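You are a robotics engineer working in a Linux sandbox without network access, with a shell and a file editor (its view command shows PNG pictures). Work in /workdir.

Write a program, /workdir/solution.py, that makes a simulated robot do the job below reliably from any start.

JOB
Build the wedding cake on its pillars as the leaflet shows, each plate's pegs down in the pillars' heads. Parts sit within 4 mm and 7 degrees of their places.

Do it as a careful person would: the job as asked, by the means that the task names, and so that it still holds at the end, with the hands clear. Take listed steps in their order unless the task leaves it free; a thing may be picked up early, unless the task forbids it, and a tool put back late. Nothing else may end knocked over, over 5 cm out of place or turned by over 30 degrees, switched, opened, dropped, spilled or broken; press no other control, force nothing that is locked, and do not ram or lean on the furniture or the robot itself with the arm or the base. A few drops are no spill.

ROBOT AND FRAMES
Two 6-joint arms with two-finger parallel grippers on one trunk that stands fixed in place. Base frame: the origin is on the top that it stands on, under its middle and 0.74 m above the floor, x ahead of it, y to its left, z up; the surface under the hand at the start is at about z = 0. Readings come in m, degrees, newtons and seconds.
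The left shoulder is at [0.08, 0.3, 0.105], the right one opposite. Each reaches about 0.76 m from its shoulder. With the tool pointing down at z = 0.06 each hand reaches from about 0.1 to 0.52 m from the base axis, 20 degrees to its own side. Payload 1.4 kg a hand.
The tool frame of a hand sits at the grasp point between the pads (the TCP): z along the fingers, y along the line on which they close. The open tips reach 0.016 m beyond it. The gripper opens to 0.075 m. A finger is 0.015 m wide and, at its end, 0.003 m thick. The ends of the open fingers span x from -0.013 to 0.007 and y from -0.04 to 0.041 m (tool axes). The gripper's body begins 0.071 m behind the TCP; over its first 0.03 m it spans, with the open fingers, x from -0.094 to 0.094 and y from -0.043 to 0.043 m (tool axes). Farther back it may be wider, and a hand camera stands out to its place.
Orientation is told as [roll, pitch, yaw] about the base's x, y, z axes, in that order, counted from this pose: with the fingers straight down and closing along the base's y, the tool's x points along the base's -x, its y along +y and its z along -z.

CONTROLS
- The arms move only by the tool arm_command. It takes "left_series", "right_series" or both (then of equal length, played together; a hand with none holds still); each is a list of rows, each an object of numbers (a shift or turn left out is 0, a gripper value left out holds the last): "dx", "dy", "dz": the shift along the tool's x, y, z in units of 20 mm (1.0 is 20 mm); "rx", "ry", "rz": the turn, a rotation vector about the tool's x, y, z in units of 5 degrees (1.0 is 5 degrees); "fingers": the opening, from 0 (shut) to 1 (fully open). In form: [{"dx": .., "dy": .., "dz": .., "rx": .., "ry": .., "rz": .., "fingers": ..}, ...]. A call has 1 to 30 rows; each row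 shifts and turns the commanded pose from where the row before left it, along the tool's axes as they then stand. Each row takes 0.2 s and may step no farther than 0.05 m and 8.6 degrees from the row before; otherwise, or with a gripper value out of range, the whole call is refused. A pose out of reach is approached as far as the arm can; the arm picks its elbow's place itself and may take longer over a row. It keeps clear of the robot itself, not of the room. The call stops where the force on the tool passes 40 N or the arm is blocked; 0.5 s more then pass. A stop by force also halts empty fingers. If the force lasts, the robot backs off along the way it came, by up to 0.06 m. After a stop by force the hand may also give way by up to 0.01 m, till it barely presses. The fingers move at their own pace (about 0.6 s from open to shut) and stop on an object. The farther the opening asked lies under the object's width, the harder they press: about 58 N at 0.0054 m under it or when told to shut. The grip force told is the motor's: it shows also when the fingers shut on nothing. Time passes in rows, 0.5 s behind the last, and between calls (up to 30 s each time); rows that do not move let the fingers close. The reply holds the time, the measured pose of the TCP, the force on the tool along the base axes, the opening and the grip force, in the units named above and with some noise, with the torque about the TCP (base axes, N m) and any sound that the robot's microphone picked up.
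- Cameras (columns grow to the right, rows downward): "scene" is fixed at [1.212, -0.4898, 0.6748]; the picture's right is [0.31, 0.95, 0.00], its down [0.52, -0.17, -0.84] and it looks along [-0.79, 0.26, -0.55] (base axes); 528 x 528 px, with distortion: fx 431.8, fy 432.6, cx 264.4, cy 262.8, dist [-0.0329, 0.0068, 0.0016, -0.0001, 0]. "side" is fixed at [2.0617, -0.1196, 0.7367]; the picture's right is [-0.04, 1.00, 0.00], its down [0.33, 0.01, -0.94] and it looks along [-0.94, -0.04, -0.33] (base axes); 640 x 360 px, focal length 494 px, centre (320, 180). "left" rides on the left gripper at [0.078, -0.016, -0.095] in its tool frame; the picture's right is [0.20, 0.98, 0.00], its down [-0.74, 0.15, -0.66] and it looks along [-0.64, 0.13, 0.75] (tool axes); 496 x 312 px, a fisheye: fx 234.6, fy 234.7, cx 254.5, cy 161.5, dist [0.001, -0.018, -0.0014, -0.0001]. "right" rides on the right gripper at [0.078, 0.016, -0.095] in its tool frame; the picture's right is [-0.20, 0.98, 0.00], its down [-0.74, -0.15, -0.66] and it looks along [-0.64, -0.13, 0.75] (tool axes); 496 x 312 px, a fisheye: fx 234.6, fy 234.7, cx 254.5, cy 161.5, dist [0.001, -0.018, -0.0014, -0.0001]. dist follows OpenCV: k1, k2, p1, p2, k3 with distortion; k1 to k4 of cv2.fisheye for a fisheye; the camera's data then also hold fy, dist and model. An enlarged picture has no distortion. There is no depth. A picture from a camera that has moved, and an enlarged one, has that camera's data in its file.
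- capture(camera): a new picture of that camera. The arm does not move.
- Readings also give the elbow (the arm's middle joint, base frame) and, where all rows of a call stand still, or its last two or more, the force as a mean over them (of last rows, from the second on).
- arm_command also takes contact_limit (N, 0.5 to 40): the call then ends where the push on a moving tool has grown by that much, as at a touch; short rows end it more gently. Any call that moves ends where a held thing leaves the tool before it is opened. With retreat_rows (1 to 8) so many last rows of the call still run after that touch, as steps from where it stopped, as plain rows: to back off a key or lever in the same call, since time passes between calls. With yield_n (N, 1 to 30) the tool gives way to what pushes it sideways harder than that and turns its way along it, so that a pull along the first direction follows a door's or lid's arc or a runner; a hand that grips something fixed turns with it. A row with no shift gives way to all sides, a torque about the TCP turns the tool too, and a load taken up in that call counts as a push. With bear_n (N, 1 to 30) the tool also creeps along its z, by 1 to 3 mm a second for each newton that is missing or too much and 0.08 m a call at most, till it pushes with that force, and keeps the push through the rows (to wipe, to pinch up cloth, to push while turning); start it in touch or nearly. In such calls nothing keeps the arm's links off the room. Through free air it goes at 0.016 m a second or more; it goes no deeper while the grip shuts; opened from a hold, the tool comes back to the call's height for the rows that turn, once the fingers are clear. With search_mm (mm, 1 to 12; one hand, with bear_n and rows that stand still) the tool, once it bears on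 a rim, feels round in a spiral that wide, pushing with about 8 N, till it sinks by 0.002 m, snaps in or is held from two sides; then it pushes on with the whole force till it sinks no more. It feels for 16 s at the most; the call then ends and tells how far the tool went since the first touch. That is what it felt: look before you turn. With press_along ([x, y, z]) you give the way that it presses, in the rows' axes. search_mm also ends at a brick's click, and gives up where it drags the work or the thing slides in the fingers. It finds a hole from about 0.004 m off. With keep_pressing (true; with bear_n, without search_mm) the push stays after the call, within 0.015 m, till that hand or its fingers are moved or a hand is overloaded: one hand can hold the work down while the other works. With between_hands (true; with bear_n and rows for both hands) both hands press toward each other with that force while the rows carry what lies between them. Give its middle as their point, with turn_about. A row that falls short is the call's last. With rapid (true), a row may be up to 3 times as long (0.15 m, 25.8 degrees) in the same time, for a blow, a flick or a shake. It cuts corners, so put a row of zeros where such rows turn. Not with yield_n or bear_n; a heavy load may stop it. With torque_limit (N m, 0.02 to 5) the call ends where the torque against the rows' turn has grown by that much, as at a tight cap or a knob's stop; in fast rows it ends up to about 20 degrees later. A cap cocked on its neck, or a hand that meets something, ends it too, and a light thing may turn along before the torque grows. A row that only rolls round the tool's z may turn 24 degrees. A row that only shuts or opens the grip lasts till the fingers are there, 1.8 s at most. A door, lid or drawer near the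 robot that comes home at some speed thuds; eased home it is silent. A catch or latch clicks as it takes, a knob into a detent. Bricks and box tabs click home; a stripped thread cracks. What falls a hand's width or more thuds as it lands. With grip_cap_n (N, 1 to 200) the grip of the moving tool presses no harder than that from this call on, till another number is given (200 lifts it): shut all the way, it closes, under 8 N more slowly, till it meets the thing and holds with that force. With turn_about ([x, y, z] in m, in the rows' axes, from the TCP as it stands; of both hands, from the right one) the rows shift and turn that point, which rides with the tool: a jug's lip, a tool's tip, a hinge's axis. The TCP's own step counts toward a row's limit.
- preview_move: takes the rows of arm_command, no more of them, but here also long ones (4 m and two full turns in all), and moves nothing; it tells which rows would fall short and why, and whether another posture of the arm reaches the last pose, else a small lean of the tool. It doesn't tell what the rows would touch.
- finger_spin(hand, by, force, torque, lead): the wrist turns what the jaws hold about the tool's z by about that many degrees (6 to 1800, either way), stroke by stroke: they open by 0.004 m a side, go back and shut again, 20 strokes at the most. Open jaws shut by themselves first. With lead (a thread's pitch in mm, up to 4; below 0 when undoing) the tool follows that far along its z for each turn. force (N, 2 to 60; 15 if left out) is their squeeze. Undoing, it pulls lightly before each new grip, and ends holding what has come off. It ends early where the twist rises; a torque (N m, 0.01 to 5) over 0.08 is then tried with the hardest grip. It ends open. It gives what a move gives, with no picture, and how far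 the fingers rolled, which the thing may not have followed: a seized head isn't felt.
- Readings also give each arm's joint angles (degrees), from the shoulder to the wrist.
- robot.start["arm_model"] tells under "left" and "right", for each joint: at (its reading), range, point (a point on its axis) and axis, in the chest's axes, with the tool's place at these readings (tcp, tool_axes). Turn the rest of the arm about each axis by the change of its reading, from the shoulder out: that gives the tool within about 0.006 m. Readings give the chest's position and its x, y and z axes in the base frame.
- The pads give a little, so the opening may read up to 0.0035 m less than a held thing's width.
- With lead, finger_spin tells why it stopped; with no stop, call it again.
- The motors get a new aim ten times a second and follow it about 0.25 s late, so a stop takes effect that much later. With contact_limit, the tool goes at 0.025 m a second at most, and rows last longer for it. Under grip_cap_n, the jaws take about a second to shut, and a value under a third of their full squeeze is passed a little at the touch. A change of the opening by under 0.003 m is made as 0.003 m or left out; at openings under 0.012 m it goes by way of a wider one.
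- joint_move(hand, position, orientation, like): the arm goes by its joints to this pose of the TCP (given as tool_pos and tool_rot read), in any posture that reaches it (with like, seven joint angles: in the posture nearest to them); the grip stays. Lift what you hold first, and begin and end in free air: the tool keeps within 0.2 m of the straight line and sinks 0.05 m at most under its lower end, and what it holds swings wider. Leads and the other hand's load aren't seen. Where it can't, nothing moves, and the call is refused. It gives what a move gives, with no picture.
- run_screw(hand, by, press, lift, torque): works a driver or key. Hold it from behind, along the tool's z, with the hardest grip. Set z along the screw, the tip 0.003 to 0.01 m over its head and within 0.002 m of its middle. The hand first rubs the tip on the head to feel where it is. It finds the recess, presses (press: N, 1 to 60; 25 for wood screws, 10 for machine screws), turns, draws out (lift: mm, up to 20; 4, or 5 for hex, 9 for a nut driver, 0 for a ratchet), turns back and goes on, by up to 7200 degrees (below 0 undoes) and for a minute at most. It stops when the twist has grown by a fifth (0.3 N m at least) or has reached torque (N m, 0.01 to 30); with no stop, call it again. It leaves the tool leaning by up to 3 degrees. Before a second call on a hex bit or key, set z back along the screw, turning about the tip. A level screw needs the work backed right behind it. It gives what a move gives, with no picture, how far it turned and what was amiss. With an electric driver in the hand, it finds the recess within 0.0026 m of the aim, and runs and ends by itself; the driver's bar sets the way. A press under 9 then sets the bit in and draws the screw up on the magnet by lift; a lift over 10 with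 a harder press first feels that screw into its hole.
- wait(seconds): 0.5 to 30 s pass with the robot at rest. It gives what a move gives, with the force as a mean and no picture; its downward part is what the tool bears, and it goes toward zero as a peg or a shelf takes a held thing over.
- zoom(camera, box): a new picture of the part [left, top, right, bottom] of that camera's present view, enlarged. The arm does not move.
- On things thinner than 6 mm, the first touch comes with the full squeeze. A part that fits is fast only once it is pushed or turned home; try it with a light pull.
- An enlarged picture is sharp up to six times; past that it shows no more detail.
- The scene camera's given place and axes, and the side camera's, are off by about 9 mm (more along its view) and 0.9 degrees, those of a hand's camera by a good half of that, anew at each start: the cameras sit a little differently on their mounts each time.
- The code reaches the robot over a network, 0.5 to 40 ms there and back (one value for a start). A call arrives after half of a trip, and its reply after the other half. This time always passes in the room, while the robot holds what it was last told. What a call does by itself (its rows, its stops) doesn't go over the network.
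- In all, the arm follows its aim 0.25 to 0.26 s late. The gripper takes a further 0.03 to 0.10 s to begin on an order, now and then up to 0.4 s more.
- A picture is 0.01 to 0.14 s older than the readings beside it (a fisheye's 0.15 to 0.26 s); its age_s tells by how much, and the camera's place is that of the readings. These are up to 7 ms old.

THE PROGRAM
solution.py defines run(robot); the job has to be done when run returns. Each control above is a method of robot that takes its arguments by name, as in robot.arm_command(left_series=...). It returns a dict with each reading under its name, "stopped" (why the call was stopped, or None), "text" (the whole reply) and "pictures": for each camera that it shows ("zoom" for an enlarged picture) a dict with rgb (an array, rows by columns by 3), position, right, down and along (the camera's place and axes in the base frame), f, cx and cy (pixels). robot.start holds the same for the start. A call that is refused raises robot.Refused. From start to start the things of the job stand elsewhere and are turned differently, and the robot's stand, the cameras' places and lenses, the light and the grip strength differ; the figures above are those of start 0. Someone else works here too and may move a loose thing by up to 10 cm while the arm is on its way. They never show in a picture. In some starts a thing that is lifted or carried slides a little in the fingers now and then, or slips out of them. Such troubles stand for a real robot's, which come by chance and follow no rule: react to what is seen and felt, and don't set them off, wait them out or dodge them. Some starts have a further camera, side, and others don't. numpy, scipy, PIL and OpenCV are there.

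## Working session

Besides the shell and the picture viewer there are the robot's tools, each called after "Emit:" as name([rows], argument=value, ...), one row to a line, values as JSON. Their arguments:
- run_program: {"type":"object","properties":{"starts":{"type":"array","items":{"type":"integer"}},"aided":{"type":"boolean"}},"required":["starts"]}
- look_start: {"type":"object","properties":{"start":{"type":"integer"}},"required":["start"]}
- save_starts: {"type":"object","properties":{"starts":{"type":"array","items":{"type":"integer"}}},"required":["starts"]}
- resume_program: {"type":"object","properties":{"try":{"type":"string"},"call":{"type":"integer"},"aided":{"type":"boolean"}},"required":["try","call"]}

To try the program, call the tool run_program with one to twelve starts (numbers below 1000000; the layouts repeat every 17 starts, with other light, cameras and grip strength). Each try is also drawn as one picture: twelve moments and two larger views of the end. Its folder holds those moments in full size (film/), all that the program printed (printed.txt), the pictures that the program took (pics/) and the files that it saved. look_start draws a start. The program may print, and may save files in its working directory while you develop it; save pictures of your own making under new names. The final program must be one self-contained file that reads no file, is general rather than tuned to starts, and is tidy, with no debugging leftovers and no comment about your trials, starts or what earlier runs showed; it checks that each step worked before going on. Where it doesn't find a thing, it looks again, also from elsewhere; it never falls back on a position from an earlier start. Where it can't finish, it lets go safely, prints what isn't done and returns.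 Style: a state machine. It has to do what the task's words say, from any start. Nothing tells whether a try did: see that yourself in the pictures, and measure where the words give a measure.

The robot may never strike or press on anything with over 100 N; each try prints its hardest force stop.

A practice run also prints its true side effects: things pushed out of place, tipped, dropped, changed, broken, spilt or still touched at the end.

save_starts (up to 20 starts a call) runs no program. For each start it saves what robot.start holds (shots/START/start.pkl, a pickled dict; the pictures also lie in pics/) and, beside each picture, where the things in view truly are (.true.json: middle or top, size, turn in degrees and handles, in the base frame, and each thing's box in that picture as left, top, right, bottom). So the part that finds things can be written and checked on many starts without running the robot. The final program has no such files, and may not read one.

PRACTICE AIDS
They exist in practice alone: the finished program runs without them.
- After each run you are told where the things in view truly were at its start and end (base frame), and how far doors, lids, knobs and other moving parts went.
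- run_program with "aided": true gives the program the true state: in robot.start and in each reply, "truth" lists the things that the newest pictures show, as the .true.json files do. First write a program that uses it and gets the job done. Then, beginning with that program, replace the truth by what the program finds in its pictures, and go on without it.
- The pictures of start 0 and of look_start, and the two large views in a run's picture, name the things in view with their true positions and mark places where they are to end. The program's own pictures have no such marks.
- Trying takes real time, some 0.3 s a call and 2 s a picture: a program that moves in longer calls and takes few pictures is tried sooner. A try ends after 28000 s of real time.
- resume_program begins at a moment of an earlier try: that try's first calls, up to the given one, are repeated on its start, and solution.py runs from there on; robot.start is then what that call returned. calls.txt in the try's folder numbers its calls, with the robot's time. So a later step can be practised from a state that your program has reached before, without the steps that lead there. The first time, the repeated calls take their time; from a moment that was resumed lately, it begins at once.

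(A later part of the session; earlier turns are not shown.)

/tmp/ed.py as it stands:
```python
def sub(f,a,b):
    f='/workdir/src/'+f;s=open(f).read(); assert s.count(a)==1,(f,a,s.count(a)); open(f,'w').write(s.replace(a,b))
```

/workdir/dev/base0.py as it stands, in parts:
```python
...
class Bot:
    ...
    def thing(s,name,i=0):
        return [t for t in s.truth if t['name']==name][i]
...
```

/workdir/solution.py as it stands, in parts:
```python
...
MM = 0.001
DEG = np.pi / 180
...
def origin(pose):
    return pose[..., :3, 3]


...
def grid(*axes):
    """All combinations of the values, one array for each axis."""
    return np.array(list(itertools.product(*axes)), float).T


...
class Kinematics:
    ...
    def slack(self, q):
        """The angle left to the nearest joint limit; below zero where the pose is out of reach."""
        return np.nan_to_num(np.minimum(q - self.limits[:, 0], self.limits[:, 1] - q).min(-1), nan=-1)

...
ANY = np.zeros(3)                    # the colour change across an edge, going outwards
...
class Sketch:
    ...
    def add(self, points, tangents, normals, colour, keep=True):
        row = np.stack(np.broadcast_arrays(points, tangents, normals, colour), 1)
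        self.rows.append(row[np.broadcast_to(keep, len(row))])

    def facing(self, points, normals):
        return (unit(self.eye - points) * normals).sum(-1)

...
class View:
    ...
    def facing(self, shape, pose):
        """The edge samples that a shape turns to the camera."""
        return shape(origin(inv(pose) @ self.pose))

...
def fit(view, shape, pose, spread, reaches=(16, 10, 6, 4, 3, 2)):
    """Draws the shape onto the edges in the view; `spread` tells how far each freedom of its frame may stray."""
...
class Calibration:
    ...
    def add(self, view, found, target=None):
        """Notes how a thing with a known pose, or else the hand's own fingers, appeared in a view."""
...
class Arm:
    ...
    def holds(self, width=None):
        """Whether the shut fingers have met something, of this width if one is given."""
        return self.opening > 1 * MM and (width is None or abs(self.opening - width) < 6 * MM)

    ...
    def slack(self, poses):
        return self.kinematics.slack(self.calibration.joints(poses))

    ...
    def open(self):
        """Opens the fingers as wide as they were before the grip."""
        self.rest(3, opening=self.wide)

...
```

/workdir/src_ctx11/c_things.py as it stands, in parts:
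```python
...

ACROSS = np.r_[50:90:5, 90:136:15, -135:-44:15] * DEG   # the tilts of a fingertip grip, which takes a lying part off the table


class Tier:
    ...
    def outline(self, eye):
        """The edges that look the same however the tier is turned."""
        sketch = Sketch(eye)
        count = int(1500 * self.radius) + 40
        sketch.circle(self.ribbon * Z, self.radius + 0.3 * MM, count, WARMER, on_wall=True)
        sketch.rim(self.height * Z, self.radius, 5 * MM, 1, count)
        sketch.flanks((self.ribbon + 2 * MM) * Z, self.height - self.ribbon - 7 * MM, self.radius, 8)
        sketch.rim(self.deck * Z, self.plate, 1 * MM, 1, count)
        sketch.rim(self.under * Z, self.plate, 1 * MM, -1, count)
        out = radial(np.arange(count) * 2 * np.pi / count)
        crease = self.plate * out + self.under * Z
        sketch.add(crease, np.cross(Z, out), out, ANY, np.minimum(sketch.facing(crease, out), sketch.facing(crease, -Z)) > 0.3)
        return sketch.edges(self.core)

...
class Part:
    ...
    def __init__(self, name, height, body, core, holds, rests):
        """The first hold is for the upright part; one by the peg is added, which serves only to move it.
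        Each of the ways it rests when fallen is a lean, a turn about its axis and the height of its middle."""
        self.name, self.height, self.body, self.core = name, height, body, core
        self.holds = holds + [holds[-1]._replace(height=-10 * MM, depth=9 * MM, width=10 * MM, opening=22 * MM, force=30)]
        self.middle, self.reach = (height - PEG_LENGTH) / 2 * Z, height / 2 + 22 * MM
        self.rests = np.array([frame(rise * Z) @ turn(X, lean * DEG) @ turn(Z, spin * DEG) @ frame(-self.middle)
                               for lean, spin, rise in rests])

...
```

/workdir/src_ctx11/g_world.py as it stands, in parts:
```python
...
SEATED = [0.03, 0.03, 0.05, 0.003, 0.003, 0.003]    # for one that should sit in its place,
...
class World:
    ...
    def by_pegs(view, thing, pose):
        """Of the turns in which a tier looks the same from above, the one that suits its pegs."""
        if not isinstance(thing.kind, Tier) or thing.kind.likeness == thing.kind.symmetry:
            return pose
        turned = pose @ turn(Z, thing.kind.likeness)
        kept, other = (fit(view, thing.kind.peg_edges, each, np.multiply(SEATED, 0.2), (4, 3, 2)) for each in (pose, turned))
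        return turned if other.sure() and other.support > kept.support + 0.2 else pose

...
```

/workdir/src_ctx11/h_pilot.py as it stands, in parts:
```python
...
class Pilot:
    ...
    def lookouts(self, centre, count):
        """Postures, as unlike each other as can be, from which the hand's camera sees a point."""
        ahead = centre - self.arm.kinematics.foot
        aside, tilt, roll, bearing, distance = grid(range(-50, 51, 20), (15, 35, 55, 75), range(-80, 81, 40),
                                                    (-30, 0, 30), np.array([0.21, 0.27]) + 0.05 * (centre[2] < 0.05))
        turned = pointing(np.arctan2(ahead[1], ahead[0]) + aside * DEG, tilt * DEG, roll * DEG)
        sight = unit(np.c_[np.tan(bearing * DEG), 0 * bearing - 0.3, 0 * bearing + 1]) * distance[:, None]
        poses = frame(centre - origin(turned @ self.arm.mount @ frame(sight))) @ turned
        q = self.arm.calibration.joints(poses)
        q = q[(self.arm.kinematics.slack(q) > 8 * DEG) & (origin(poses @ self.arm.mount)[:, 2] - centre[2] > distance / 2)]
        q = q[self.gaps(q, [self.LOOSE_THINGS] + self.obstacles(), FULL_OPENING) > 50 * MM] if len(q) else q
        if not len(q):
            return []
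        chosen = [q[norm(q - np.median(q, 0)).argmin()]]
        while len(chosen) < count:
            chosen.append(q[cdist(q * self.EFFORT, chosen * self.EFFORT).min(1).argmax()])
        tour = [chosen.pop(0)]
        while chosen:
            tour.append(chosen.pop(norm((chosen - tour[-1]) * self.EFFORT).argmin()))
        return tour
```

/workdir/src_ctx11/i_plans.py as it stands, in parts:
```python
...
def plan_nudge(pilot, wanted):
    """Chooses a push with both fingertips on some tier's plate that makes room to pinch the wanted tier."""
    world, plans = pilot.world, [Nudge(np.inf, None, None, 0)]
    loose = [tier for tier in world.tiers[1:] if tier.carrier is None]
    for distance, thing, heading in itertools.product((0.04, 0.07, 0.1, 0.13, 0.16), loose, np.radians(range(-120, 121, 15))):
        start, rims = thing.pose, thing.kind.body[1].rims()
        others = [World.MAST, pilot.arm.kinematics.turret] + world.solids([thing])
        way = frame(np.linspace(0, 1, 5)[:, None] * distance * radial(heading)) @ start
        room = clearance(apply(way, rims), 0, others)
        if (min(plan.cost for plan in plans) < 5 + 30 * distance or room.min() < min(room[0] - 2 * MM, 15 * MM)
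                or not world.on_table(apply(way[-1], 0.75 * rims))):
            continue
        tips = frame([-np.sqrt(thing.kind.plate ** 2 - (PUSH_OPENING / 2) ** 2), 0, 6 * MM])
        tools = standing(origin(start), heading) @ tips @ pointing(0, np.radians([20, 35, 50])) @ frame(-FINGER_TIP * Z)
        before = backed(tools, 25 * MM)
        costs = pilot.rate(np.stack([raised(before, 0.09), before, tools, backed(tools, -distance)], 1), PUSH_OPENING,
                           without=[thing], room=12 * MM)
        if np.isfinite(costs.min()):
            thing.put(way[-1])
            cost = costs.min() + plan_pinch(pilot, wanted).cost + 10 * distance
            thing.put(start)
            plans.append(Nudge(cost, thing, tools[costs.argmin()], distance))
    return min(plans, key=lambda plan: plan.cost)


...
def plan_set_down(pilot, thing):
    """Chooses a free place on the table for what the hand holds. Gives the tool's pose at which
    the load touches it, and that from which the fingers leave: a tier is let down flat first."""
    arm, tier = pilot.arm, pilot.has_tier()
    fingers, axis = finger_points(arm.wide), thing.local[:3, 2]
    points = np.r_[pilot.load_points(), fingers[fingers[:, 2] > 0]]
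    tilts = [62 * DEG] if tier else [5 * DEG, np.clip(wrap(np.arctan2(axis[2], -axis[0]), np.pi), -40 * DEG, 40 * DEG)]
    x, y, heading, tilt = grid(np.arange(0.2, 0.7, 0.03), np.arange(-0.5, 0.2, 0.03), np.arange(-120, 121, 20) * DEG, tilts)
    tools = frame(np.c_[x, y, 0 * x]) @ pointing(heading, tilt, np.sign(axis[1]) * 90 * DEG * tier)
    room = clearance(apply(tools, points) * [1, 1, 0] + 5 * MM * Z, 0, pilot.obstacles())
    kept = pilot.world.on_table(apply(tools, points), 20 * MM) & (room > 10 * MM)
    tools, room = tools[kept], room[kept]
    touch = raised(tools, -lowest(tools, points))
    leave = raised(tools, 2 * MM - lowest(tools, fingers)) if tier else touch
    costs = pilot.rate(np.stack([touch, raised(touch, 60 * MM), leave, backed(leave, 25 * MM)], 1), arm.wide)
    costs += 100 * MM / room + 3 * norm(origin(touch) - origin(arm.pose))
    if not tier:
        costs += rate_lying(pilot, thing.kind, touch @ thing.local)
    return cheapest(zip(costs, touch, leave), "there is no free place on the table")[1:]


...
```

View /workdir/runs/023_start70/film.png

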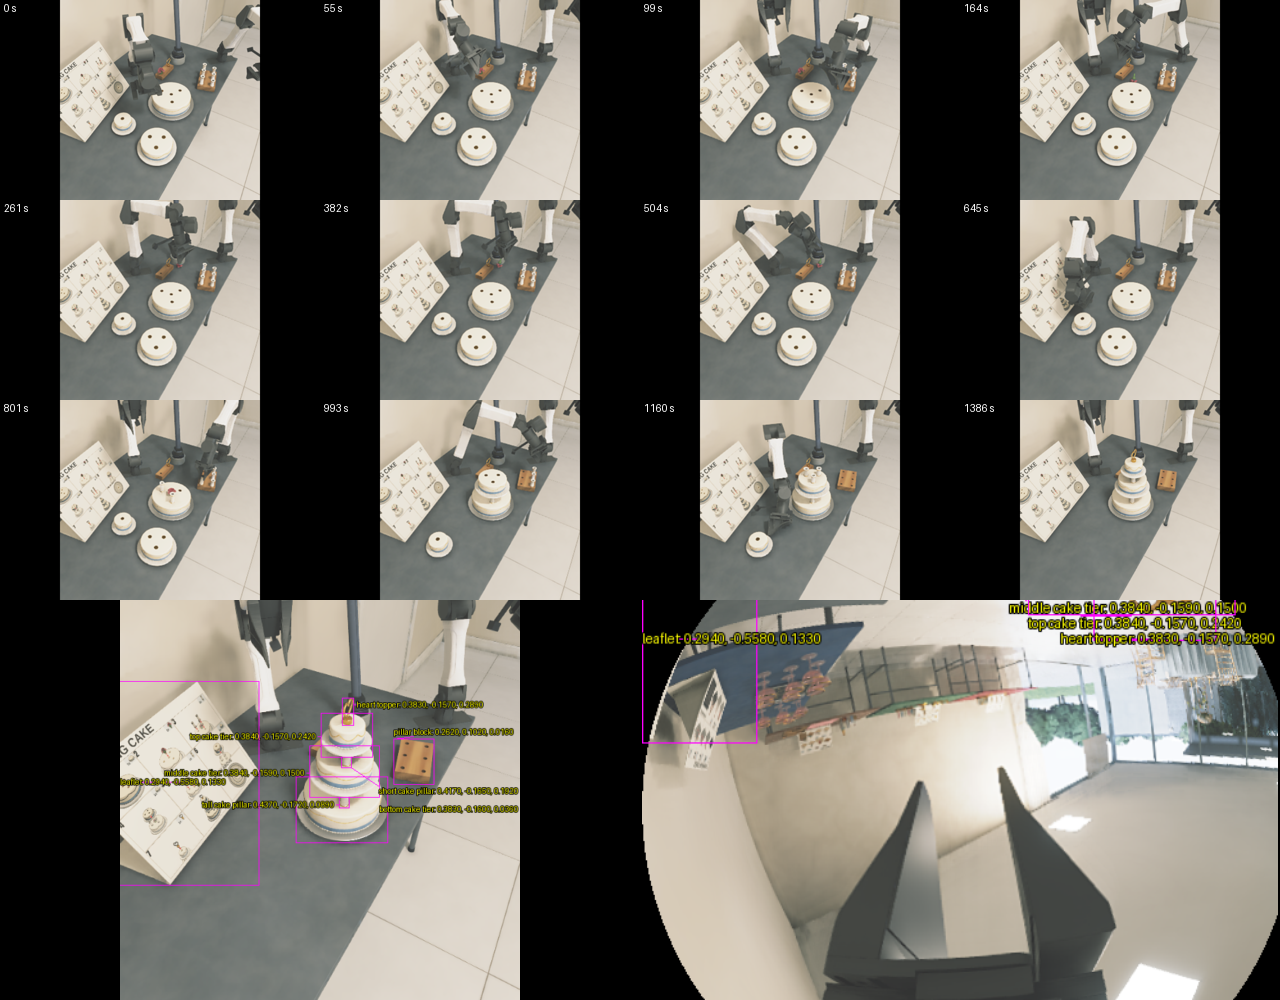

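```bash
cd /workdir; cat src/[a-z]_*.py > solution.py; python3 -m py_compile solution.py; awk 'length>120{print FILENAME":"FNR": "length}' src/*.py; python3 - <<'E'
import ast,re,collections
s=open('/workdir/solution.py').read();t=ast.parse(s)
words=collections.Counter(re.findall(r'[A-Za-z_]\w*',s))
defs=set()
for n in ast.walk(t):
    if isinstance(n,(ast.FunctionDef,ast.ClassDef)): defs.add(n.name)
    if isinstance(n,ast.Name) and isinstance(n.ctx,ast.Store): defs.add(n.id)
    if isinstance(n,ast.Attribute) and isinstance(n.ctx,ast.Store): defs.add(n.attr)
    if isinstance(n,ast.alias): defs.add(n.asname or n.name)
print('once:',[d for d in defs if words[d]<2])
for f in ast.walk(t):
    if isinstance(f,ast.FunctionDef):
        st={n.id for n in ast.walk(f) if isinstance(n,ast.Name) and isinstance(n.ctx,ast.Store)}|{a.arg for a in f.args.args}
        ld={n.id for n in ast.walk(f) if isinstance(n,ast.Name) and isinstance(n.ctx,ast.Load)}
        u=st-ld-{'_','self'}
        if u: print(f.name,u)
attrs={n.attr for n in ast.walk(t) if isinstance(n,ast.Attribute) and isinstance(n.ctx,ast.Store)}-{n.attr for n in ast.walk(t) if isinstance(n,ast.Attribute) and isinstance(n.ctx,ast.Load)}
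print('attrs unused',attrs)
E
grep -n -i -E "truth|open\(|pickle|debug|trial|start [0-9]|TODO" solution.py | head -20; grep -n -B2 -A2 "^# -----" solution.py | head -80
```

```text
src/c_things.py:20: 127
src/c_things.py:53: 127
src/c_things.py:86: 122
src/g_world.py:262: 125
src/h_pilot.py:121: 123
src/i_plans.py:139: 126
src/i_plans.py:230: 124
once: ['calibrate', 'inspect', 'check', 'survey', 'retake', 'nudge', 'begin', 'clear_way', 'seek', 'choose', 'face_front', 'hand_over', 'give_up', 'stow', 'recover']
attrs unused set()
974:    def open(self):
1415:            arm.open()
2031:        arm.open()
2087:        arm.open()
2179:                arm.open()
29-
30-
31:# ---------------------------------------------------------------- poses
32-
33-def rot(vector):
--
131-
132-
133:# ---------------------------------------------------------------- solids
134-
135-class Solid(namedtuple("Solid", "pose half round")):
--
195-
196-
197:# ---------------------------------------------------------------- the arms' geometry
198-
199-FINGER = np.array([  # along the tool's z: the far edge in x and the thickness; the near edge is straight
--
300-
301-
302:# ---------------------------------------------------------------- edges of shapes
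303-
304-ANY = np.zeros(3)                    # the colour change across an edge, going outwards
--
406-
407-
408:# ---------------------------------------------------------------- the kinds of things
409-
410-SOCKET_BORE, SOCKET_RING = 5.6 * MM, 8.7 * MM
--
622-
623-
624:# ---------------------------------------------------------------- finding shapes in pictures
625-
626-class View:
--
772-
773-
774:# ---------------------------------------------------------------- calibration
775-
776-Sighting = namedtuple("Sighting", "joints camera seen target of_fingers weight")
--
835-
836-
837:# ---------------------------------------------------------------- moving an arm
838-
839-class Link:
--
988-
989-
990:# ---------------------------------------------------------------- taking pictures
991-
992-def stated_pose(picture):
--
1033-
1034-
1035:# ---------------------------------------------------------------- what is where
1036-
1037-class Thing:
--
1311-
1312-
1313:# ---------------------------------------------------------------- finding room for an arm
1314-
1315-class Pilot:
--
1442-
1443-
1444:# ---------------------------------------------------------------- choosing grips
1445-
1446-Step = namedtuple("Step", "kind carrier seat")                  # seat: the place in the carrier's frame
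--
1691-
1692-
1693:# ---------------------------------------------------------------- the job
1694-
1695-State = enum.Enum("State", "BEGIN SURVEY CALIBRATE CHOOSE PICK CLEAR_WAY NUDGE PINCH HAND_OVER SEAT CHECK FACE_FRONT "
```

```bash
cd /workdir; python3 - <<'E'
exec(open('/tmp/ed.py').read())
sub('c_things.py',"ACROSS = np.r_[50:90:5, 90:136:15, -135:-44:15] * DEG   # the tilts of a fingertip grip, which takes a lying part off the table",
"# the tilts of a fingertip grip, which takes a lying part off the table\nACROSS = np.r_[50:90:5, 90:136:15, -135:-44:15] * DEG")
sub('c_things.py',"        sketch.add(crease, np.cross(Z, out), out, ANY, np.minimum(sketch.facing(crease, out), sketch.facing(crease, -Z)) > 0.3)",
"        both_seen = np.minimum(sketch.facing(crease, out), sketch.facing(crease, -Z)) > 0.3\n        sketch.add(crease, np.cross(Z, out), out, ANY, both_seen)")
sub('c_things.py',"        self.holds = holds + [holds[-1]._replace(height=-10 * MM, depth=9 * MM, width=10 * MM, opening=22 * MM, force=30)]",
"        by_peg = holds[-1]._replace(height=-10 * MM, depth=9 * MM, width=10 * MM, opening=22 * MM, force=30)\n        self.holds = holds + [by_peg]")
sub('g_world.py',"        kept, other = (fit(view, thing.kind.peg_edges, each, np.multiply(SEATED, 0.2), (4, 3, 2)) for each in (pose, turned))",
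"        kept, other = (fit(view, thing.kind.peg_edges, each, np.multiply(SEATED, 0.2), (4, 3, 2))\n                       for each in (pose, turned))")
sub('h_pilot.py',"        q = q[(self.arm.kinematics.slack(q) > 8 * DEG) & (origin(poses @ self.arm.mount)[:, 2] - centre[2] > distance / 2)]",
"        from_above = origin(poses @ self.arm.mount)[:, 2] - centre[2] > distance / 2\n        q = q[(self.arm.kinematics.slack(q) > 8 * DEG) & from_above]")
sub('i_plans.py',"    for distance, thing, heading in itertools.product((0.04, 0.07, 0.1, 0.13, 0.16), loose, np.radians(range(-120, 121, 15))):",
"    distances, headings = (0.04, 0.07, 0.1, 0.13, 0.16), np.arange(-120, 121, 15) * DEG\n    for distance, thing, heading in itertools.product(distances, loose, headings):")
sub('i_plans.py',"    x, y, heading, tilt = grid(np.arange(0.2, 0.7, 0.03), np.arange(-0.5, 0.2, 0.03), np.arange(-120, 121, 20) * DEG, tilts)",
"    x, y, heading, tilt = grid(np.arange(0.2, 0.7, 0.03), np.arange(-0.5, 0.2, 0.03),\n                               np.arange(-120, 121, 20) * DEG, tilts)")
E
cat src/[a-z]_*.py > solution.py; python3 -m py_compile solution.py; awk 'length>120' solution.py | wc -l; wc solution.py; md5sum solution.py; cp solution.py /workdir/final_v1.py.txt; cd dev; Q=1 python3 t15.py 0
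```

```text
0
  2203  13386 108785 solution.py
2ac31640777216bf28b782c276b24558  solution.py
0 19s NUDGE top 8.0 0.13 h-30.0 | mid e30/5.1 gap17 seat 2.2 k0 | top e30/4.8 gap17 seat 2.5 k120
```

Emit:
run_program(starts=[1000,1001,1002,1003,1004,1005,1006,1007,1008,1009,1010,1011])

```text
start 1000: the program ran to its end; ended at 1306 s after 1096 calls; force stops 0; side effects: none; picture: runs/024_start1000/film.png
truly, at the start (base frame, m): bottom cake tier middle [0.374, -0.116, 0.036], turned 144.0 degrees; middle cake tier middle [0.616, -0.281, 0.034], turned 131.0 degrees; top cake tier middle [0.456, -0.402, 0.031], turned 123.0 degrees; tall cake pillar middle [0.265, 0.059, 0.048], turned -44.0 degrees; tall cake pillar middle [0.222, 0.1, 0.048], turned -44.0 degrees; tall cake pillar middle [0.178, 0.142, 0.048], turned -44.0 degrees; short cake pillar middle [0.307, 0.102, 0.04], turned -44.0 degrees; short cake pillar middle [0.263, 0.144, 0.04], turned -44.0 degrees; short cake pillar middle [0.22, 0.185, 0.04], turned -44.0 degrees; rose posy middle [0.185, 0.021, 0.04], turned -27.0 degrees; heart topper middle [0.105, 0.061, 0.048], turned 153.0 degrees; pillar block middle [0.242, 0.122, 0.016], turned 136.0 degrees; leaflet middle [0.297, -0.611, 0.133], turned 131.0 degrees; trimmings block middle [0.145, 0.041, 0.016], turned 153.0 degrees
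truly, at the end (base frame, m): bottom cake tier middle [0.374, -0.116, 0.036], turned 144.0 degrees; middle cake tier middle [0.374, -0.116, 0.15], turned 143.0 degrees; top cake tier middle [0.372, -0.118, 0.242], turned -98.0 degrees; tall cake pillar middle [0.429, -0.122, 0.089], turned -77.0 degrees; tall cake pillar middle [0.341, -0.159, 0.089], turned -88.0 degrees; tall cake pillar middle [0.352, -0.065, 0.089], turned -57.0 degrees; short cake pillar middle [0.353, -0.144, 0.192], turned -79.0 degrees; short cake pillar middle [0.407, -0.121, 0.192], turned -89.0 degrees; short cake pillar middle [0.36, -0.086, 0.192], turned -82.0 degrees; rose posy middle [0.373, -0.116, 0.081], turned -16.0 degrees; heart topper middle [0.372, -0.117, 0.289], turned 147.0 degrees; pillar block middle [0.242, 0.122, 0.016], turned 136.0 degrees
Trouble in SEAT: the heart topper's seat cannot be reached with this grip.
Trouble in STOW: the heart topper cannot be lined up over its seat.
Trouble in SEEK: there is no clear way for the left arm.
Trouble in SEAT: the heart topper's seat cannot be reached with this grip.
The cake is built.

start 1001: the program ran to its end; ended at 903 s after 801 calls; force stops 0; side effects: none; picture: runs/024_start1001/film.png
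truly, at the start (base frame, m): bottom cake tier middle [0.367, -0.199, 0.036], turned 130.0 degrees; middle cake tier middle [0.622, -0.325, 0.034], turned 135.0 degrees; top cake tier middle [0.445, -0.441, 0.031], turned 113.0 degrees; tall cake pillar middle [0.284, 0.042, 0.048], turned -38.0 degrees; tall cake pillar middle [0.236, 0.079, 0.048], turned -38.0 degrees; tall cake pillar middle [0.189, 0.116, 0.048], turned -38.0 degrees; short cake pillar middle [0.321, 0.089, 0.04], turned -38.0 degrees; short cake pillar middle [0.274, 0.126, 0.04], turned -38.0 degrees; short cake pillar middle [0.227, 0.163, 0.04], turned -38.0 degrees; rose posy middle [0.231, -0.078, 0.04], turned -67.0 degrees; heart topper middle [0.196, 0.005, 0.048], turned 113.0 degrees; pillar block middle [0.255, 0.103, 0.016], turned 142.0 degrees; leaflet middle [0.31, -0.601, 0.133], turned 136.0 degrees; trimmings block middle [0.213, -0.036, 0.016], turned 113.0 degrees
truly, at the end (base frame, m): bottom cake tier middle [0.367, -0.199, 0.036], turned 130.0 degrees; middle cake tier middle [0.368, -0.199, 0.15], turned 130.0 degrees; top cake tier middle [0.367, -0.198, 0.242], turned -110.0 degrees; tall cake pillar middle [0.418, -0.218, 0.089], turned -91.0 degrees; tall cake pillar middle [0.358, -0.145, 0.089], turned -40.0 degrees; tall cake pillar middle [0.325, -0.234, 0.089], turned -101.0 degrees; short cake pillar middle [0.399, -0.211, 0.192], turned -100.0 degrees; short cake pillar middle [0.363, -0.165, 0.192], turned -110.0 degrees; short cake pillar middle [0.341, -0.221, 0.192], turned -91.0 degrees; rose posy middle [0.367, -0.198, 0.081], turned -100.0 degrees; heart topper middle [0.368, -0.197, 0.289], turned -50.0 degrees; leaflet middle [0.31, -0.601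, 0.133], turned 136.0 degrees; pillar block middle [0.255, 0.103, 0.016], turned 142.0 degrees
The cake is built.

start 1002: the program ran to its end; ended at 858 s after 768 calls; force stops 0; side effects: none; picture: runs/024_start1002/film.png
truly, at the start (base frame, m): bottom cake tier middle [0.395, -0.109, 0.036], turned 137.0 degrees; middle cake tier middle [0.605, -0.301, 0.034], turned 141.0 degrees; top cake tier middle [0.428, -0.364, 0.031], turned 135.0 degrees; tall cake pillar middle [0.301, 0.037, 0.048], turned -28.0 degrees; tall cake pillar middle [0.248, 0.066, 0.048], turned -28.0 degrees; tall cake pillar middle [0.195, 0.094, 0.048], turned -28.0 degrees; short cake pillar middle [0.329, 0.09, 0.04], turned -28.0 degrees; short cake pillar middle [0.277, 0.118, 0.04], turned -28.0 degrees; short cake pillar middle [0.224, 0.147, 0.04], turned -28.0 degrees; rose posy middle [0.149, -0.146, 0.04], turned -52.0 degrees; heart topper middle [0.093, -0.076, 0.048], turned 128.0 degrees; pillar block middle [0.262, 0.092, 0.016], turned 152.0 degrees; leaflet middle [0.347, -0.611, 0.133], turned 141.0 degrees; trimmings block middle [0.121, -0.111, 0.016], turned 128.0 degrees
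truly, at the end (base frame, m): bottom cake tier middle [0.395, -0.109, 0.036], turned 137.0 degrees; middle cake tier middle [0.395, -0.108, 0.15], turned 137.0 degrees; top cake tier middle [0.395, -0.107, 0.242], turned -103.0 degrees; tall cake pillar middle [0.378, -0.056, 0.089], turned -42.0 degrees; tall cake pillar middle [0.449, -0.121, 0.089], turned -63.0 degrees; tall cake pillar middle [0.358, -0.149, 0.089], turned -74.0 degrees; short cake pillar middle [0.384, -0.075, 0.192], turned -38.0 degrees; short cake pillar middle [0.371, -0.133, 0.192], turned -63.0 degrees; short cake pillar middle [0.427, -0.115, 0.192], turned -73.0 degrees; rose posy middle [0.395, -0.108, 0.081], turned -23.0 degrees; heart topper middle [0.395, -0.107, 0.289], turned -41.0 degrees; leaflet middle [0.347, -0.611, 0.133], turned 141.0 degrees
The cake is built.

start 1003: the program ran to its end; ended at 853 s after 798 calls; force stops 0; side effects: none; picture: runs/024_start1003/film.png
truly, at the start (base frame, m): bottom cake tier middle [0.376, -0.157, 0.036], turned 133.0 degrees; middle cake tier middle [0.599, -0.284, 0.034], turned 138.0 degrees; top cake tier middle [0.46, -0.392, 0.031], turned 131.0 degrees; tall cake pillar middle [0.278, -0.017, 0.048], turned -48.0 degrees; tall cake pillar middle [0.238, 0.028, 0.048], turned -48.0 degrees; tall cake pillar middle [0.198, 0.073, 0.048], turned -48.0 degrees; short cake pillar middle [0.323, 0.023, 0.04], turned -48.0 degrees; short cake pillar middle [0.283, 0.068, 0.04], turned -48.0 degrees; short cake pillar middle [0.243, 0.113, 0.04], turned -48.0 degrees; rose posy middle [0.198, -0.094, 0.04], turned -41.0 degrees; heart topper middle [0.13, -0.035, 0.048], turned 139.0 degrees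; pillar block middle [0.261, 0.048, 0.016], turned 132.0 degrees; leaflet middle [0.388, -0.636, 0.133], turned 147.0 degrees; trimmings block middle [0.164, -0.065, 0.016], turned 139.0 degrees
truly, at the end (base frame, m): bottom cake tier middle [0.376, -0.157, 0.036], turned 133.0 degrees; middle cake tier middle [0.377, -0.156, 0.15], turned 133.0 degrees; top cake tier middle [0.376, -0.154, 0.242], turned -107.0 degrees; tall cake pillar middle [0.336, -0.194, 0.089], turned -78.0 degrees; tall cake pillar middle [0.429, -0.172, 0.089], turned -88.0 degrees; tall cake pillar middle [0.364, -0.103, 0.089], turned -83.0 degrees; short cake pillar middle [0.352, -0.178, 0.192], turned -78.0 degrees; short cake pillar middle [0.369, -0.122, 0.192], turned -79.0 degrees; short cake pillar middle [0.409, -0.165, 0.192], turned -90.0 degrees; rose posy middle [0.376, -0.157, 0.081], turned -27.0 degrees; heart topper middle [0.375, -0.155, 0.289], turned -48.0 degrees
The cake is built.

start 1004: the program ran to its end; ended at 888 s after 784 calls; force stops 0; side effects: none; picture: runs/024_start1004/film.png
truly, at the start (base frame, m): bottom cake tier middle [0.359, -0.142, 0.036], turned 130.0 degrees; middle cake tier middle [0.613, -0.281, 0.034], turned 140.0 degrees; top cake tier middle [0.444, -0.372, 0.031], turned 137.0 degrees; tall cake pillar middle [0.254, 0.025, 0.048], turned -47.0 degrees; tall cake pillar middle [0.212, 0.069, 0.048], turned -47.0 degrees; tall cake pillar middle [0.171, 0.112, 0.048], turned -47.0 degrees; short cake pillar middle [0.297, 0.066, 0.04], turned -47.0 degrees; short cake pillar middle [0.256, 0.11, 0.04], turned -47.0 degrees; short cake pillar middle [0.215, 0.153, 0.04], turned -47.0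 degrees; rose posy middle [0.182, -0.044, 0.04], turned -37.0 degrees; heart topper middle [0.109, 0.01, 0.048], turned 143.0 degrees; pillar block middle [0.234, 0.089, 0.016], turned 133.0 degrees; leaflet middle [0.388, -0.64, 0.133], turned 122.0 degrees; trimmings block middle [0.146, -0.017, 0.016], turned 143.0 degrees
truly, at the end (base frame, m): bottom cake tier middle [0.359, -0.142, 0.036], turned 130.0 degrees; middle cake tier middle [0.36, -0.141, 0.15], turned 130.0 degrees; top cake tier middle [0.36, -0.139, 0.242], turned -110.0 degrees; tall cake pillar middle [0.411, -0.161, 0.089], turned -80.0 degrees; tall cake pillar middle [0.318, -0.177, 0.089], turned -92.0 degrees; tall cake pillar middle [0.35, -0.087, 0.089], turned -74.0 degrees; short cake pillar middle [0.334, -0.162, 0.192], turned -84.0 degrees; short cake pillar middle [0.392, -0.152, 0.192], turned -92.0 degrees; short cake pillar middle [0.354, -0.107, 0.192], turned -80.0 degrees; rose posy middle [0.359, -0.141, 0.081], turned -82.0 degrees; heart topper middle [0.36, -0.139, 0.289], turned -50.0 degrees; pillar block middle [0.234, 0.089, 0.016], turned 133.0 degrees
The cake is built.

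start 1005: the program ran to its end; ended at 885 s after 797 calls; force stops 0; side effects: none; picture: runs/024_start1005/film.png
truly, at the start (base frame, m): bottom cake tier middle [0.383, -0.16, 0.036], turned 138.0 degrees; middle cake tier middle [0.63, -0.297, 0.034], turned 134.0 degrees; top cake tier middle [0.473, -0.422, 0.031], turned 110.0 degrees; tall cake pillar middle [0.3, 0.046, 0.048], turned -29.0 degrees; tall cake pillar middle [0.247, 0.075, 0.048], turned -29.0 degrees; tall cake pillar middle [0.195, 0.105, 0.048], turned -29.0 degrees; short cake pillar middle [0.329, 0.099, 0.04], turned -29.0 degrees; short cake pillar middle [0.277, 0.128, 0.04], turned -29.0 degrees; short cake pillar middle [0.224, 0.157, 0.04], turned -29.0 degrees; rose posy middle [0.146, -0.155, 0.04], turned -46.0 degrees; heart topper middle [0.084, -0.09, 0.048], turned 134.0 degrees; pillar block middle [0.262, 0.102, 0.016], turned 151.0 degrees; leaflet middle [0.294, -0.558, 0.133], turned 144.0 degrees; trimmings block middle [0.115, -0.123, 0.016], turned 134.0 degrees
truly, at the end (base frame, m): bottom cake tier middle [0.383, -0.16, 0.036], turned 138.0 degrees; middle cake tier middle [0.383, -0.16, 0.15], turned 138.0 degrees; top cake tier middle [0.382, -0.161, 0.242], turned -102.0 degrees; tall cake pillar middle [0.367, -0.107, 0.089], turned -32.0 degrees; tall cake pillar middle [0.436, -0.172, 0.089], turned -72.0 degrees; tall cake pillar middle [0.346, -0.2, 0.089], turned -84.0 degrees; short cake pillar middle [0.372, -0.127, 0.192], turned -51.0 degrees; short cake pillar middle [0.416, -0.167, 0.192], turned -72.0 degrees; short cake pillar middle [0.36, -0.185, 0.192], turned -83.0 degrees; rose posy middle [0.383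, -0.16, 0.081], turned -12.0 degrees; heart topper middle [0.382, -0.161, 0.289], turned -44.0 degrees; leaflet middle [0.294, -0.558, 0.133], turned 144.0 degrees; pillar block middle [0.262, 0.102, 0.016], turned 151.0 degrees
The cake is built.

start 1006: the program ran to its end; ended at 824 s after 770 calls; force stops 0; side effects: none; picture: runs/024_start1006/film.png
truly, at the start (base frame, m): bottom cake tier middle [0.351, -0.162, 0.036], turned 135.0 degrees; middle cake tier middle [0.604, -0.277, 0.034], turned 132.0 degrees; top cake tier middle [0.458, -0.389, 0.031], turned 130.0 degrees; tall cake pillar middle [0.264, 0.035, 0.048], turned -38.0 degrees; tall cake pillar middle [0.217, 0.072, 0.048], turned -38.0 degrees; tall cake pillar middle [0.169, 0.109, 0.048], turned -38.0 degrees; short cake pillar middle [0.301, 0.083, 0.04], turned -38.0 degrees; short cake pillar middle [0.253, 0.12, 0.04], turned -38.0 degrees; short cake pillar middle [0.206, 0.156, 0.04], turned -38.0 degrees; rose posy middle [0.144, -0.016, 0.04], turned -65.0 degrees; heart topper middle [0.105, 0.066, 0.048], turned 115.0 degrees; pillar block middle [0.235, 0.096, 0.016], turned 142.0 degrees; leaflet middle [0.398, -0.591, 0.133], turned 134.0 degrees; trimmings block middle [0.124, 0.025, 0.016], turned 115.0 degrees
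truly, at the end (base frame, m): bottom cake tier middle [0.351, -0.162, 0.036], turned 135.0 degrees; middle cake tier middle [0.352, -0.162, 0.15], turned 135.0 degrees; top cake tier middle [0.352, -0.16, 0.242], turned -105.0 degrees; tall cake pillar middle [0.405, -0.175, 0.089], turned -74.0 degrees; tall cake pillar middle [0.338, -0.109, 0.089], turned -34.0 degrees; tall cake pillar middle [0.313, -0.201, 0.089], turned -85.0 degrees; short cake pillar middle [0.385, -0.17, 0.192], turned -76.0 degrees; short cake pillar middle [0.328, -0.185, 0.192], turned -76.0 degrees; short cake pillar middle [0.343, -0.128, 0.192], turned -76.0 degrees; rose posy middle [0.352, -0.162, 0.081], turned -115.0 degrees; heart topper middle [0.352, -0.16, 0.289], turned -44.0 degrees; leaflet middle [0.398, -0.591, 0.133], turned 134.0 degrees
The cake is built.

start 1007: the program ran to its end; ended at 785 s after 727 calls; force stops 0; side effects: none; picture: runs/024_start1007/film.png
truly, at the start (base frame, m): bottom cake tier middle [0.404, -0.15, 0.036], turned 146.0 degrees; middle cake tier middle [0.646, -0.333, 0.034], turned 135.0 degrees; top cake tier middle [0.476, -0.414, 0.031], turned 136.0 degrees; tall cake pillar middle [0.258, 0.009, 0.048], turned -53.0 degrees; tall cake pillar middle [0.222, 0.057, 0.048], turned -53.0 degrees; tall cake pillar middle [0.185, 0.105, 0.048], turned -53.0 degrees; short cake pillar middle [0.306, 0.046, 0.04], turned -53.0 degrees; short cake pillar middle [0.269, 0.093, 0.04], turned -53.0 degrees; short cake pillar middle [0.233, 0.141, 0.04], turned -53.0 degrees; rose posy middle [0.193, -0.081, 0.04], turned -29.0 degrees; heart topper middle [0.114, -0.037, 0.048], turned 151.0 degrees;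 leaflet middle [0.292, -0.536, 0.133], turned 121.0 degrees; pillar block middle [0.245, 0.075, 0.016], turned 127.0 degrees; trimmings block middle [0.154, -0.059, 0.016], turned 151.0 degrees
truly, at the end (base frame, m): bottom cake tier middle [0.404, -0.15, 0.036], turned 146.0 degrees; middle cake tier middle [0.403, -0.15, 0.15], turned 145.0 degrees; top cake tier middle [0.403, -0.149, 0.242], turned -95.0 degrees; tall cake pillar middle [0.373, -0.196, 0.089], turned -84.0 degrees; tall cake pillar middle [0.38, -0.101, 0.089], turned -54.0 degrees; tall cake pillar middle [0.459, -0.155, 0.089], turned -104.0 degrees; short cake pillar middle [0.389, -0.119, 0.192], turned -86.0 degrees; short cake pillar middle [0.438, -0.153, 0.192], turned -96.0 degrees; short cake pillar middle [0.384, -0.178, 0.192], turned -98.0 degrees; rose posy middle [0.404, -0.15, 0.081], turned -14.0 degrees; heart topper middle [0.402, -0.15, 0.289], turned -34.0 degrees; leaflet middle [0.292, -0.536, 0.133], turned 121.0 degrees
The cake is built.

start 1008: the program ran to its end; ended at 826 s after 765 calls; force stops 0; side effects: none; picture: runs/024_start1008/film.png
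truly, at the start (base frame, m): bottom cake tier middle [0.368, -0.205, 0.036], turned 132.0 degrees; middle cake tier middle [0.655, -0.324, 0.034], turned 142.0 degrees; top cake tier middle [0.482, -0.439, 0.031], turned 127.0 degrees; tall cake pillar middle [0.261, 0.009, 0.048], turned -48.0 degrees; tall cake pillar middle [0.221, 0.053, 0.048], turned -48.0 degrees; tall cake pillar middle [0.18, 0.097, 0.048], turned -48.0 degrees; short cake pillar middle [0.305, 0.049, 0.04], turned -48.0 degrees; short cake pillar middle [0.265, 0.093, 0.04], turned -48.0 degrees; short cake pillar middle [0.225, 0.138, 0.04], turned -48.0 degrees; rose posy middle [0.165, -0.115, 0.04], turned -71.0 degrees; heart topper middle [0.136, -0.03, 0.048], turned 109.0 degrees; leaflet middle [0.284, -0.515, 0.133], turned 139.0 degrees; pillar block middle [0.243, 0.073, 0.016], turned 132.0 degrees; trimmings block middle [0.15, -0.073, 0.016], turned 109.0 degrees
truly, at the end (base frame, m): bottom cake tier middle [0.368, -0.205, 0.036], turned 132.0 degrees; middle cake tier middle [0.366, -0.205, 0.15], turned -108.0 degrees; top cake tier middle [0.367, -0.205, 0.242], turned -108.0 degrees; tall cake pillar middle [0.326, -0.242, 0.089], turned -99.0 degrees; tall cake pillar middle [0.356, -0.151, 0.089], turned -48.0 degrees; tall cake pillar middle [0.42, -0.222, 0.089], turned -107.0 degrees; short cake pillar middle [0.399, -0.215, 0.192], turned -92.0 degrees; short cake pillar middle [0.341, -0.227, 0.192], turned -99.0 degrees; short cake pillar middle [0.36, -0.171, 0.192], turned -109.0 degrees; rose posy middle [0.367, -0.205, 0.081], turned -98.0 degrees; heart topper middle [0.368, -0.205, 0.289], turned -47.0 degrees; leaflet middle [0.284, -0.515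, 0.133], turned 139.0 degrees
The cake is built.

start 1009: the program ran to its end; ended at 853 s after 774 calls; force stops 0; side effects: none; picture: runs/024_start1009/film.png
truly, at the start (base frame, m): bottom cake tier middle [0.38, -0.164, 0.036], turned 130.0 degrees; middle cake tier middle [0.647, -0.323, 0.034], turned 125.0 degrees; top cake tier middle [0.466, -0.398, 0.031], turned 140.0 degrees; tall cake pillar middle [0.254, 0.032, 0.048], turned -59.0 degrees; tall cake pillar middle [0.223, 0.084, 0.048], turned -59.0 degrees; tall cake pillar middle [0.192, 0.136, 0.048], turned -59.0 degrees; short cake pillar middle [0.305, 0.063, 0.04], turned -59.0 degrees; short cake pillar middle [0.275, 0.115, 0.04], turned -59.0 degrees; short cake pillar middle [0.244, 0.166, 0.04], turned -59.0 degrees; rose posy middle [0.146, -0.111, 0.04], turned -57.0 degrees; heart topper middle [0.097, -0.036, 0.048], turned 123.0 degrees; pillar block middle [0.249, 0.099, 0.016], turned 121.0 degrees; leaflet middle [0.367, -0.613, 0.133], turned 131.0 degrees; trimmings block middle [0.121, -0.073, 0.016], turned 123.0 degrees
truly, at the end (base frame, m): bottom cake tier middle [0.38, -0.164, 0.036], turned 130.0 degrees; middle cake tier middle [0.381, -0.163, 0.15], turned 130.0 degrees; top cake tier middle [0.382, -0.163, 0.242], turned -110.0 degrees; tall cake pillar middle [0.371, -0.11, 0.089], turned -79.0 degrees; tall cake pillar middle [0.432, -0.183, 0.089], turned -107.0 degrees; tall cake pillar middle [0.338, -0.199, 0.089], turned -92.0 degrees; short cake pillar middle [0.413, -0.174, 0.192], turned -91.0 degrees; short cake pillar middle [0.355, -0.186, 0.192], turned -92.0 degrees; short cake pillar middle [0.375, -0.13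, 0.192], turned -76.0 degrees; rose posy middle [0.38, -0.164, 0.081], turned -89.0 degrees; heart topper middle [0.383, -0.163, 0.289], turned -49.0 degrees
The cake is built.

start 1010: the program ran to its end; ended at 844 s after 773 calls; force stops 0; side effects: none; picture: runs/024_start1010/film.png
truly, at the start (base frame, m): bottom cake tier middle [0.355, -0.19, 0.036], turned 142.0 degrees; middle cake tier middle [0.624, -0.309, 0.034], turned 138.0 degrees; top cake tier middle [0.487, -0.421, 0.031], turned 142.0 degrees; tall cake pillar middle [0.284, 0.044, 0.048], turned -29.0 degrees; tall cake pillar middle [0.232, 0.073, 0.048], turned -29.0 degrees; tall cake pillar middle [0.179, 0.102, 0.048], turned -29.0 degrees; short cake pillar middle [0.313, 0.097, 0.04], turned -29.0 degrees; short cake pillar middle [0.261, 0.126, 0.04], turned -29.0 degrees; short cake pillar middle [0.208, 0.155, 0.04], turned -29.0 degrees; rose posy middle [0.195, -0.057, 0.04], turned -18.0 degrees; heart topper middle [0.11, -0.029, 0.048], turned 162.0 degrees; pillar block middle [0.246, 0.099, 0.016], turned 151.0 degrees; leaflet middle [0.252, -0.543, 0.133], turned 133.0 degrees; trimmings block middle [0.153, -0.043, 0.016], turned 162.0 degrees
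truly, at the end (base frame, m): bottom cake tier middle [0.355, -0.19, 0.036], turned 142.0 degrees; middle cake tier middle [0.357, -0.19, 0.15], turned 142.0 degrees; top cake tier middle [0.358, -0.19, 0.242], turned -97.0 degrees; tall cake pillar middle [0.335, -0.139, 0.089], turned -47.0 degrees; tall cake pillar middle [0.41, -0.197, 0.089], turned -78.0 degrees; short cake pillar middle [0.344, -0.159, 0.192], turned -57.0 degrees; short cake pillar middle [0.39, -0.195, 0.192], turned -78.0 degrees; rose posy middle [0.355, -0.19, 0.081], turned -57.0 degrees; heart topper middle [0.358, -0.189, 0.289], turned -37.0 degrees; leaflet middle [0.252, -0.543, 0.133], turned 133.0 degrees
The cake is built.

start 1011: the program ran to its end; ended at 846 s after 779 calls; force stops 0; side effects: none; picture: runs/024_start1011/film.png
truly, at the start (base frame, m): bottom cake tier middle [0.378, -0.184, 0.036], turned 133.0 degrees; middle cake tier middle [0.66, -0.328, 0.034], turned 143.0 degrees; top cake tier middle [0.452, -0.443, 0.031], turned 146.0 degrees; tall cake pillar middle [0.315, 0.025, 0.048], turned -35.0 degrees; tall cake pillar middle [0.266, 0.06, 0.048], turned -35.0 degrees; tall cake pillar middle [0.217, 0.094, 0.048], turned -35.0 degrees; short cake pillar middle [0.35, 0.074, 0.04], turned -35.0 degrees; short cake pillar middle [0.301, 0.109, 0.04], turned -35.0 degrees; short cake pillar middle [0.252, 0.143, 0.04], turned -35.0 degrees; rose posy middle [0.162, -0.153, 0.04], turned -27.0 degrees; heart topper middle [0.082, -0.112, 0.048], turned 153.0 degrees; pillar block middle [0.283, 0.084, 0.016], turned 145.0 degrees; trimmings block middle [0.122, -0.133, 0.016], turned 153.0 degrees; leaflet middle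 [0.315, -0.64, 0.133], turned 139.0 degrees
truly, at the end (base frame, m): bottom cake tier middle [0.378, -0.184, 0.036], turned 133.0 degrees; middle cake tier middle [0.378, -0.184, 0.15], turned 132.0 degrees; top cake tier middle [0.376, -0.185, 0.242], turned -107.0 degrees; tall cake pillar middle [0.431, -0.201, 0.089], turned -77.0 degrees; tall cake pillar middle [0.366, -0.13, 0.089], turned -37.0 degrees; tall cake pillar middle [0.337, -0.222, 0.089], turned -87.0 degrees; short cake pillar middle [0.41, -0.194, 0.192], turned -78.0 degrees; short cake pillar middle [0.37, -0.15, 0.192], turned -68.0 degrees; short cake pillar middle [0.353, -0.207, 0.192], turned -88.0 degrees; rose posy middle [0.378, -0.184, 0.081], turned -37.0 degrees; heart topper middle [0.376, -0.184, 0.289], turned -46.0 degrees
The cake is built.
```

```bash
cd /workdir/runs/024_start1000; ls; ls film; ls pics | wc -l; ls pics | tail -5; cat printed.txt; tail -5 calls.txt; grep -l -i -E "thud|slip|left the" ../024_*/calls.txt ../024_*/printed.txt
```

```text
calls.txt
film
film.png
pics
printed.txt
solution.py
00_0s.png
01_37s.png
02_90s.png
03_134s.png
04_209s.png
05_290s.png
06_465s.png
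07_636s.png
08_786s.png
09_920s.png
10_1141s.png
11_1306s.png
732
996_zoom.png
997_zoom.json
997_zoom.png
998_zoom.json
998_zoom.png
Trouble in SEAT: the heart topper's seat cannot be reached with this grip.
Trouble in STOW: the heart topper cannot be lined up over its seat.
Trouble in SEEK: there is no clear way for the left arm.
Trouble in SEAT: the heart topper's seat cannot be reached with this grip.
The cake is built.
1092 1302.7 s zoom
1093 1305.1 s arm_command
1094 1305.1 s zoom
1095 1305.5 s zoom
1096 1305.6 s zoom
```

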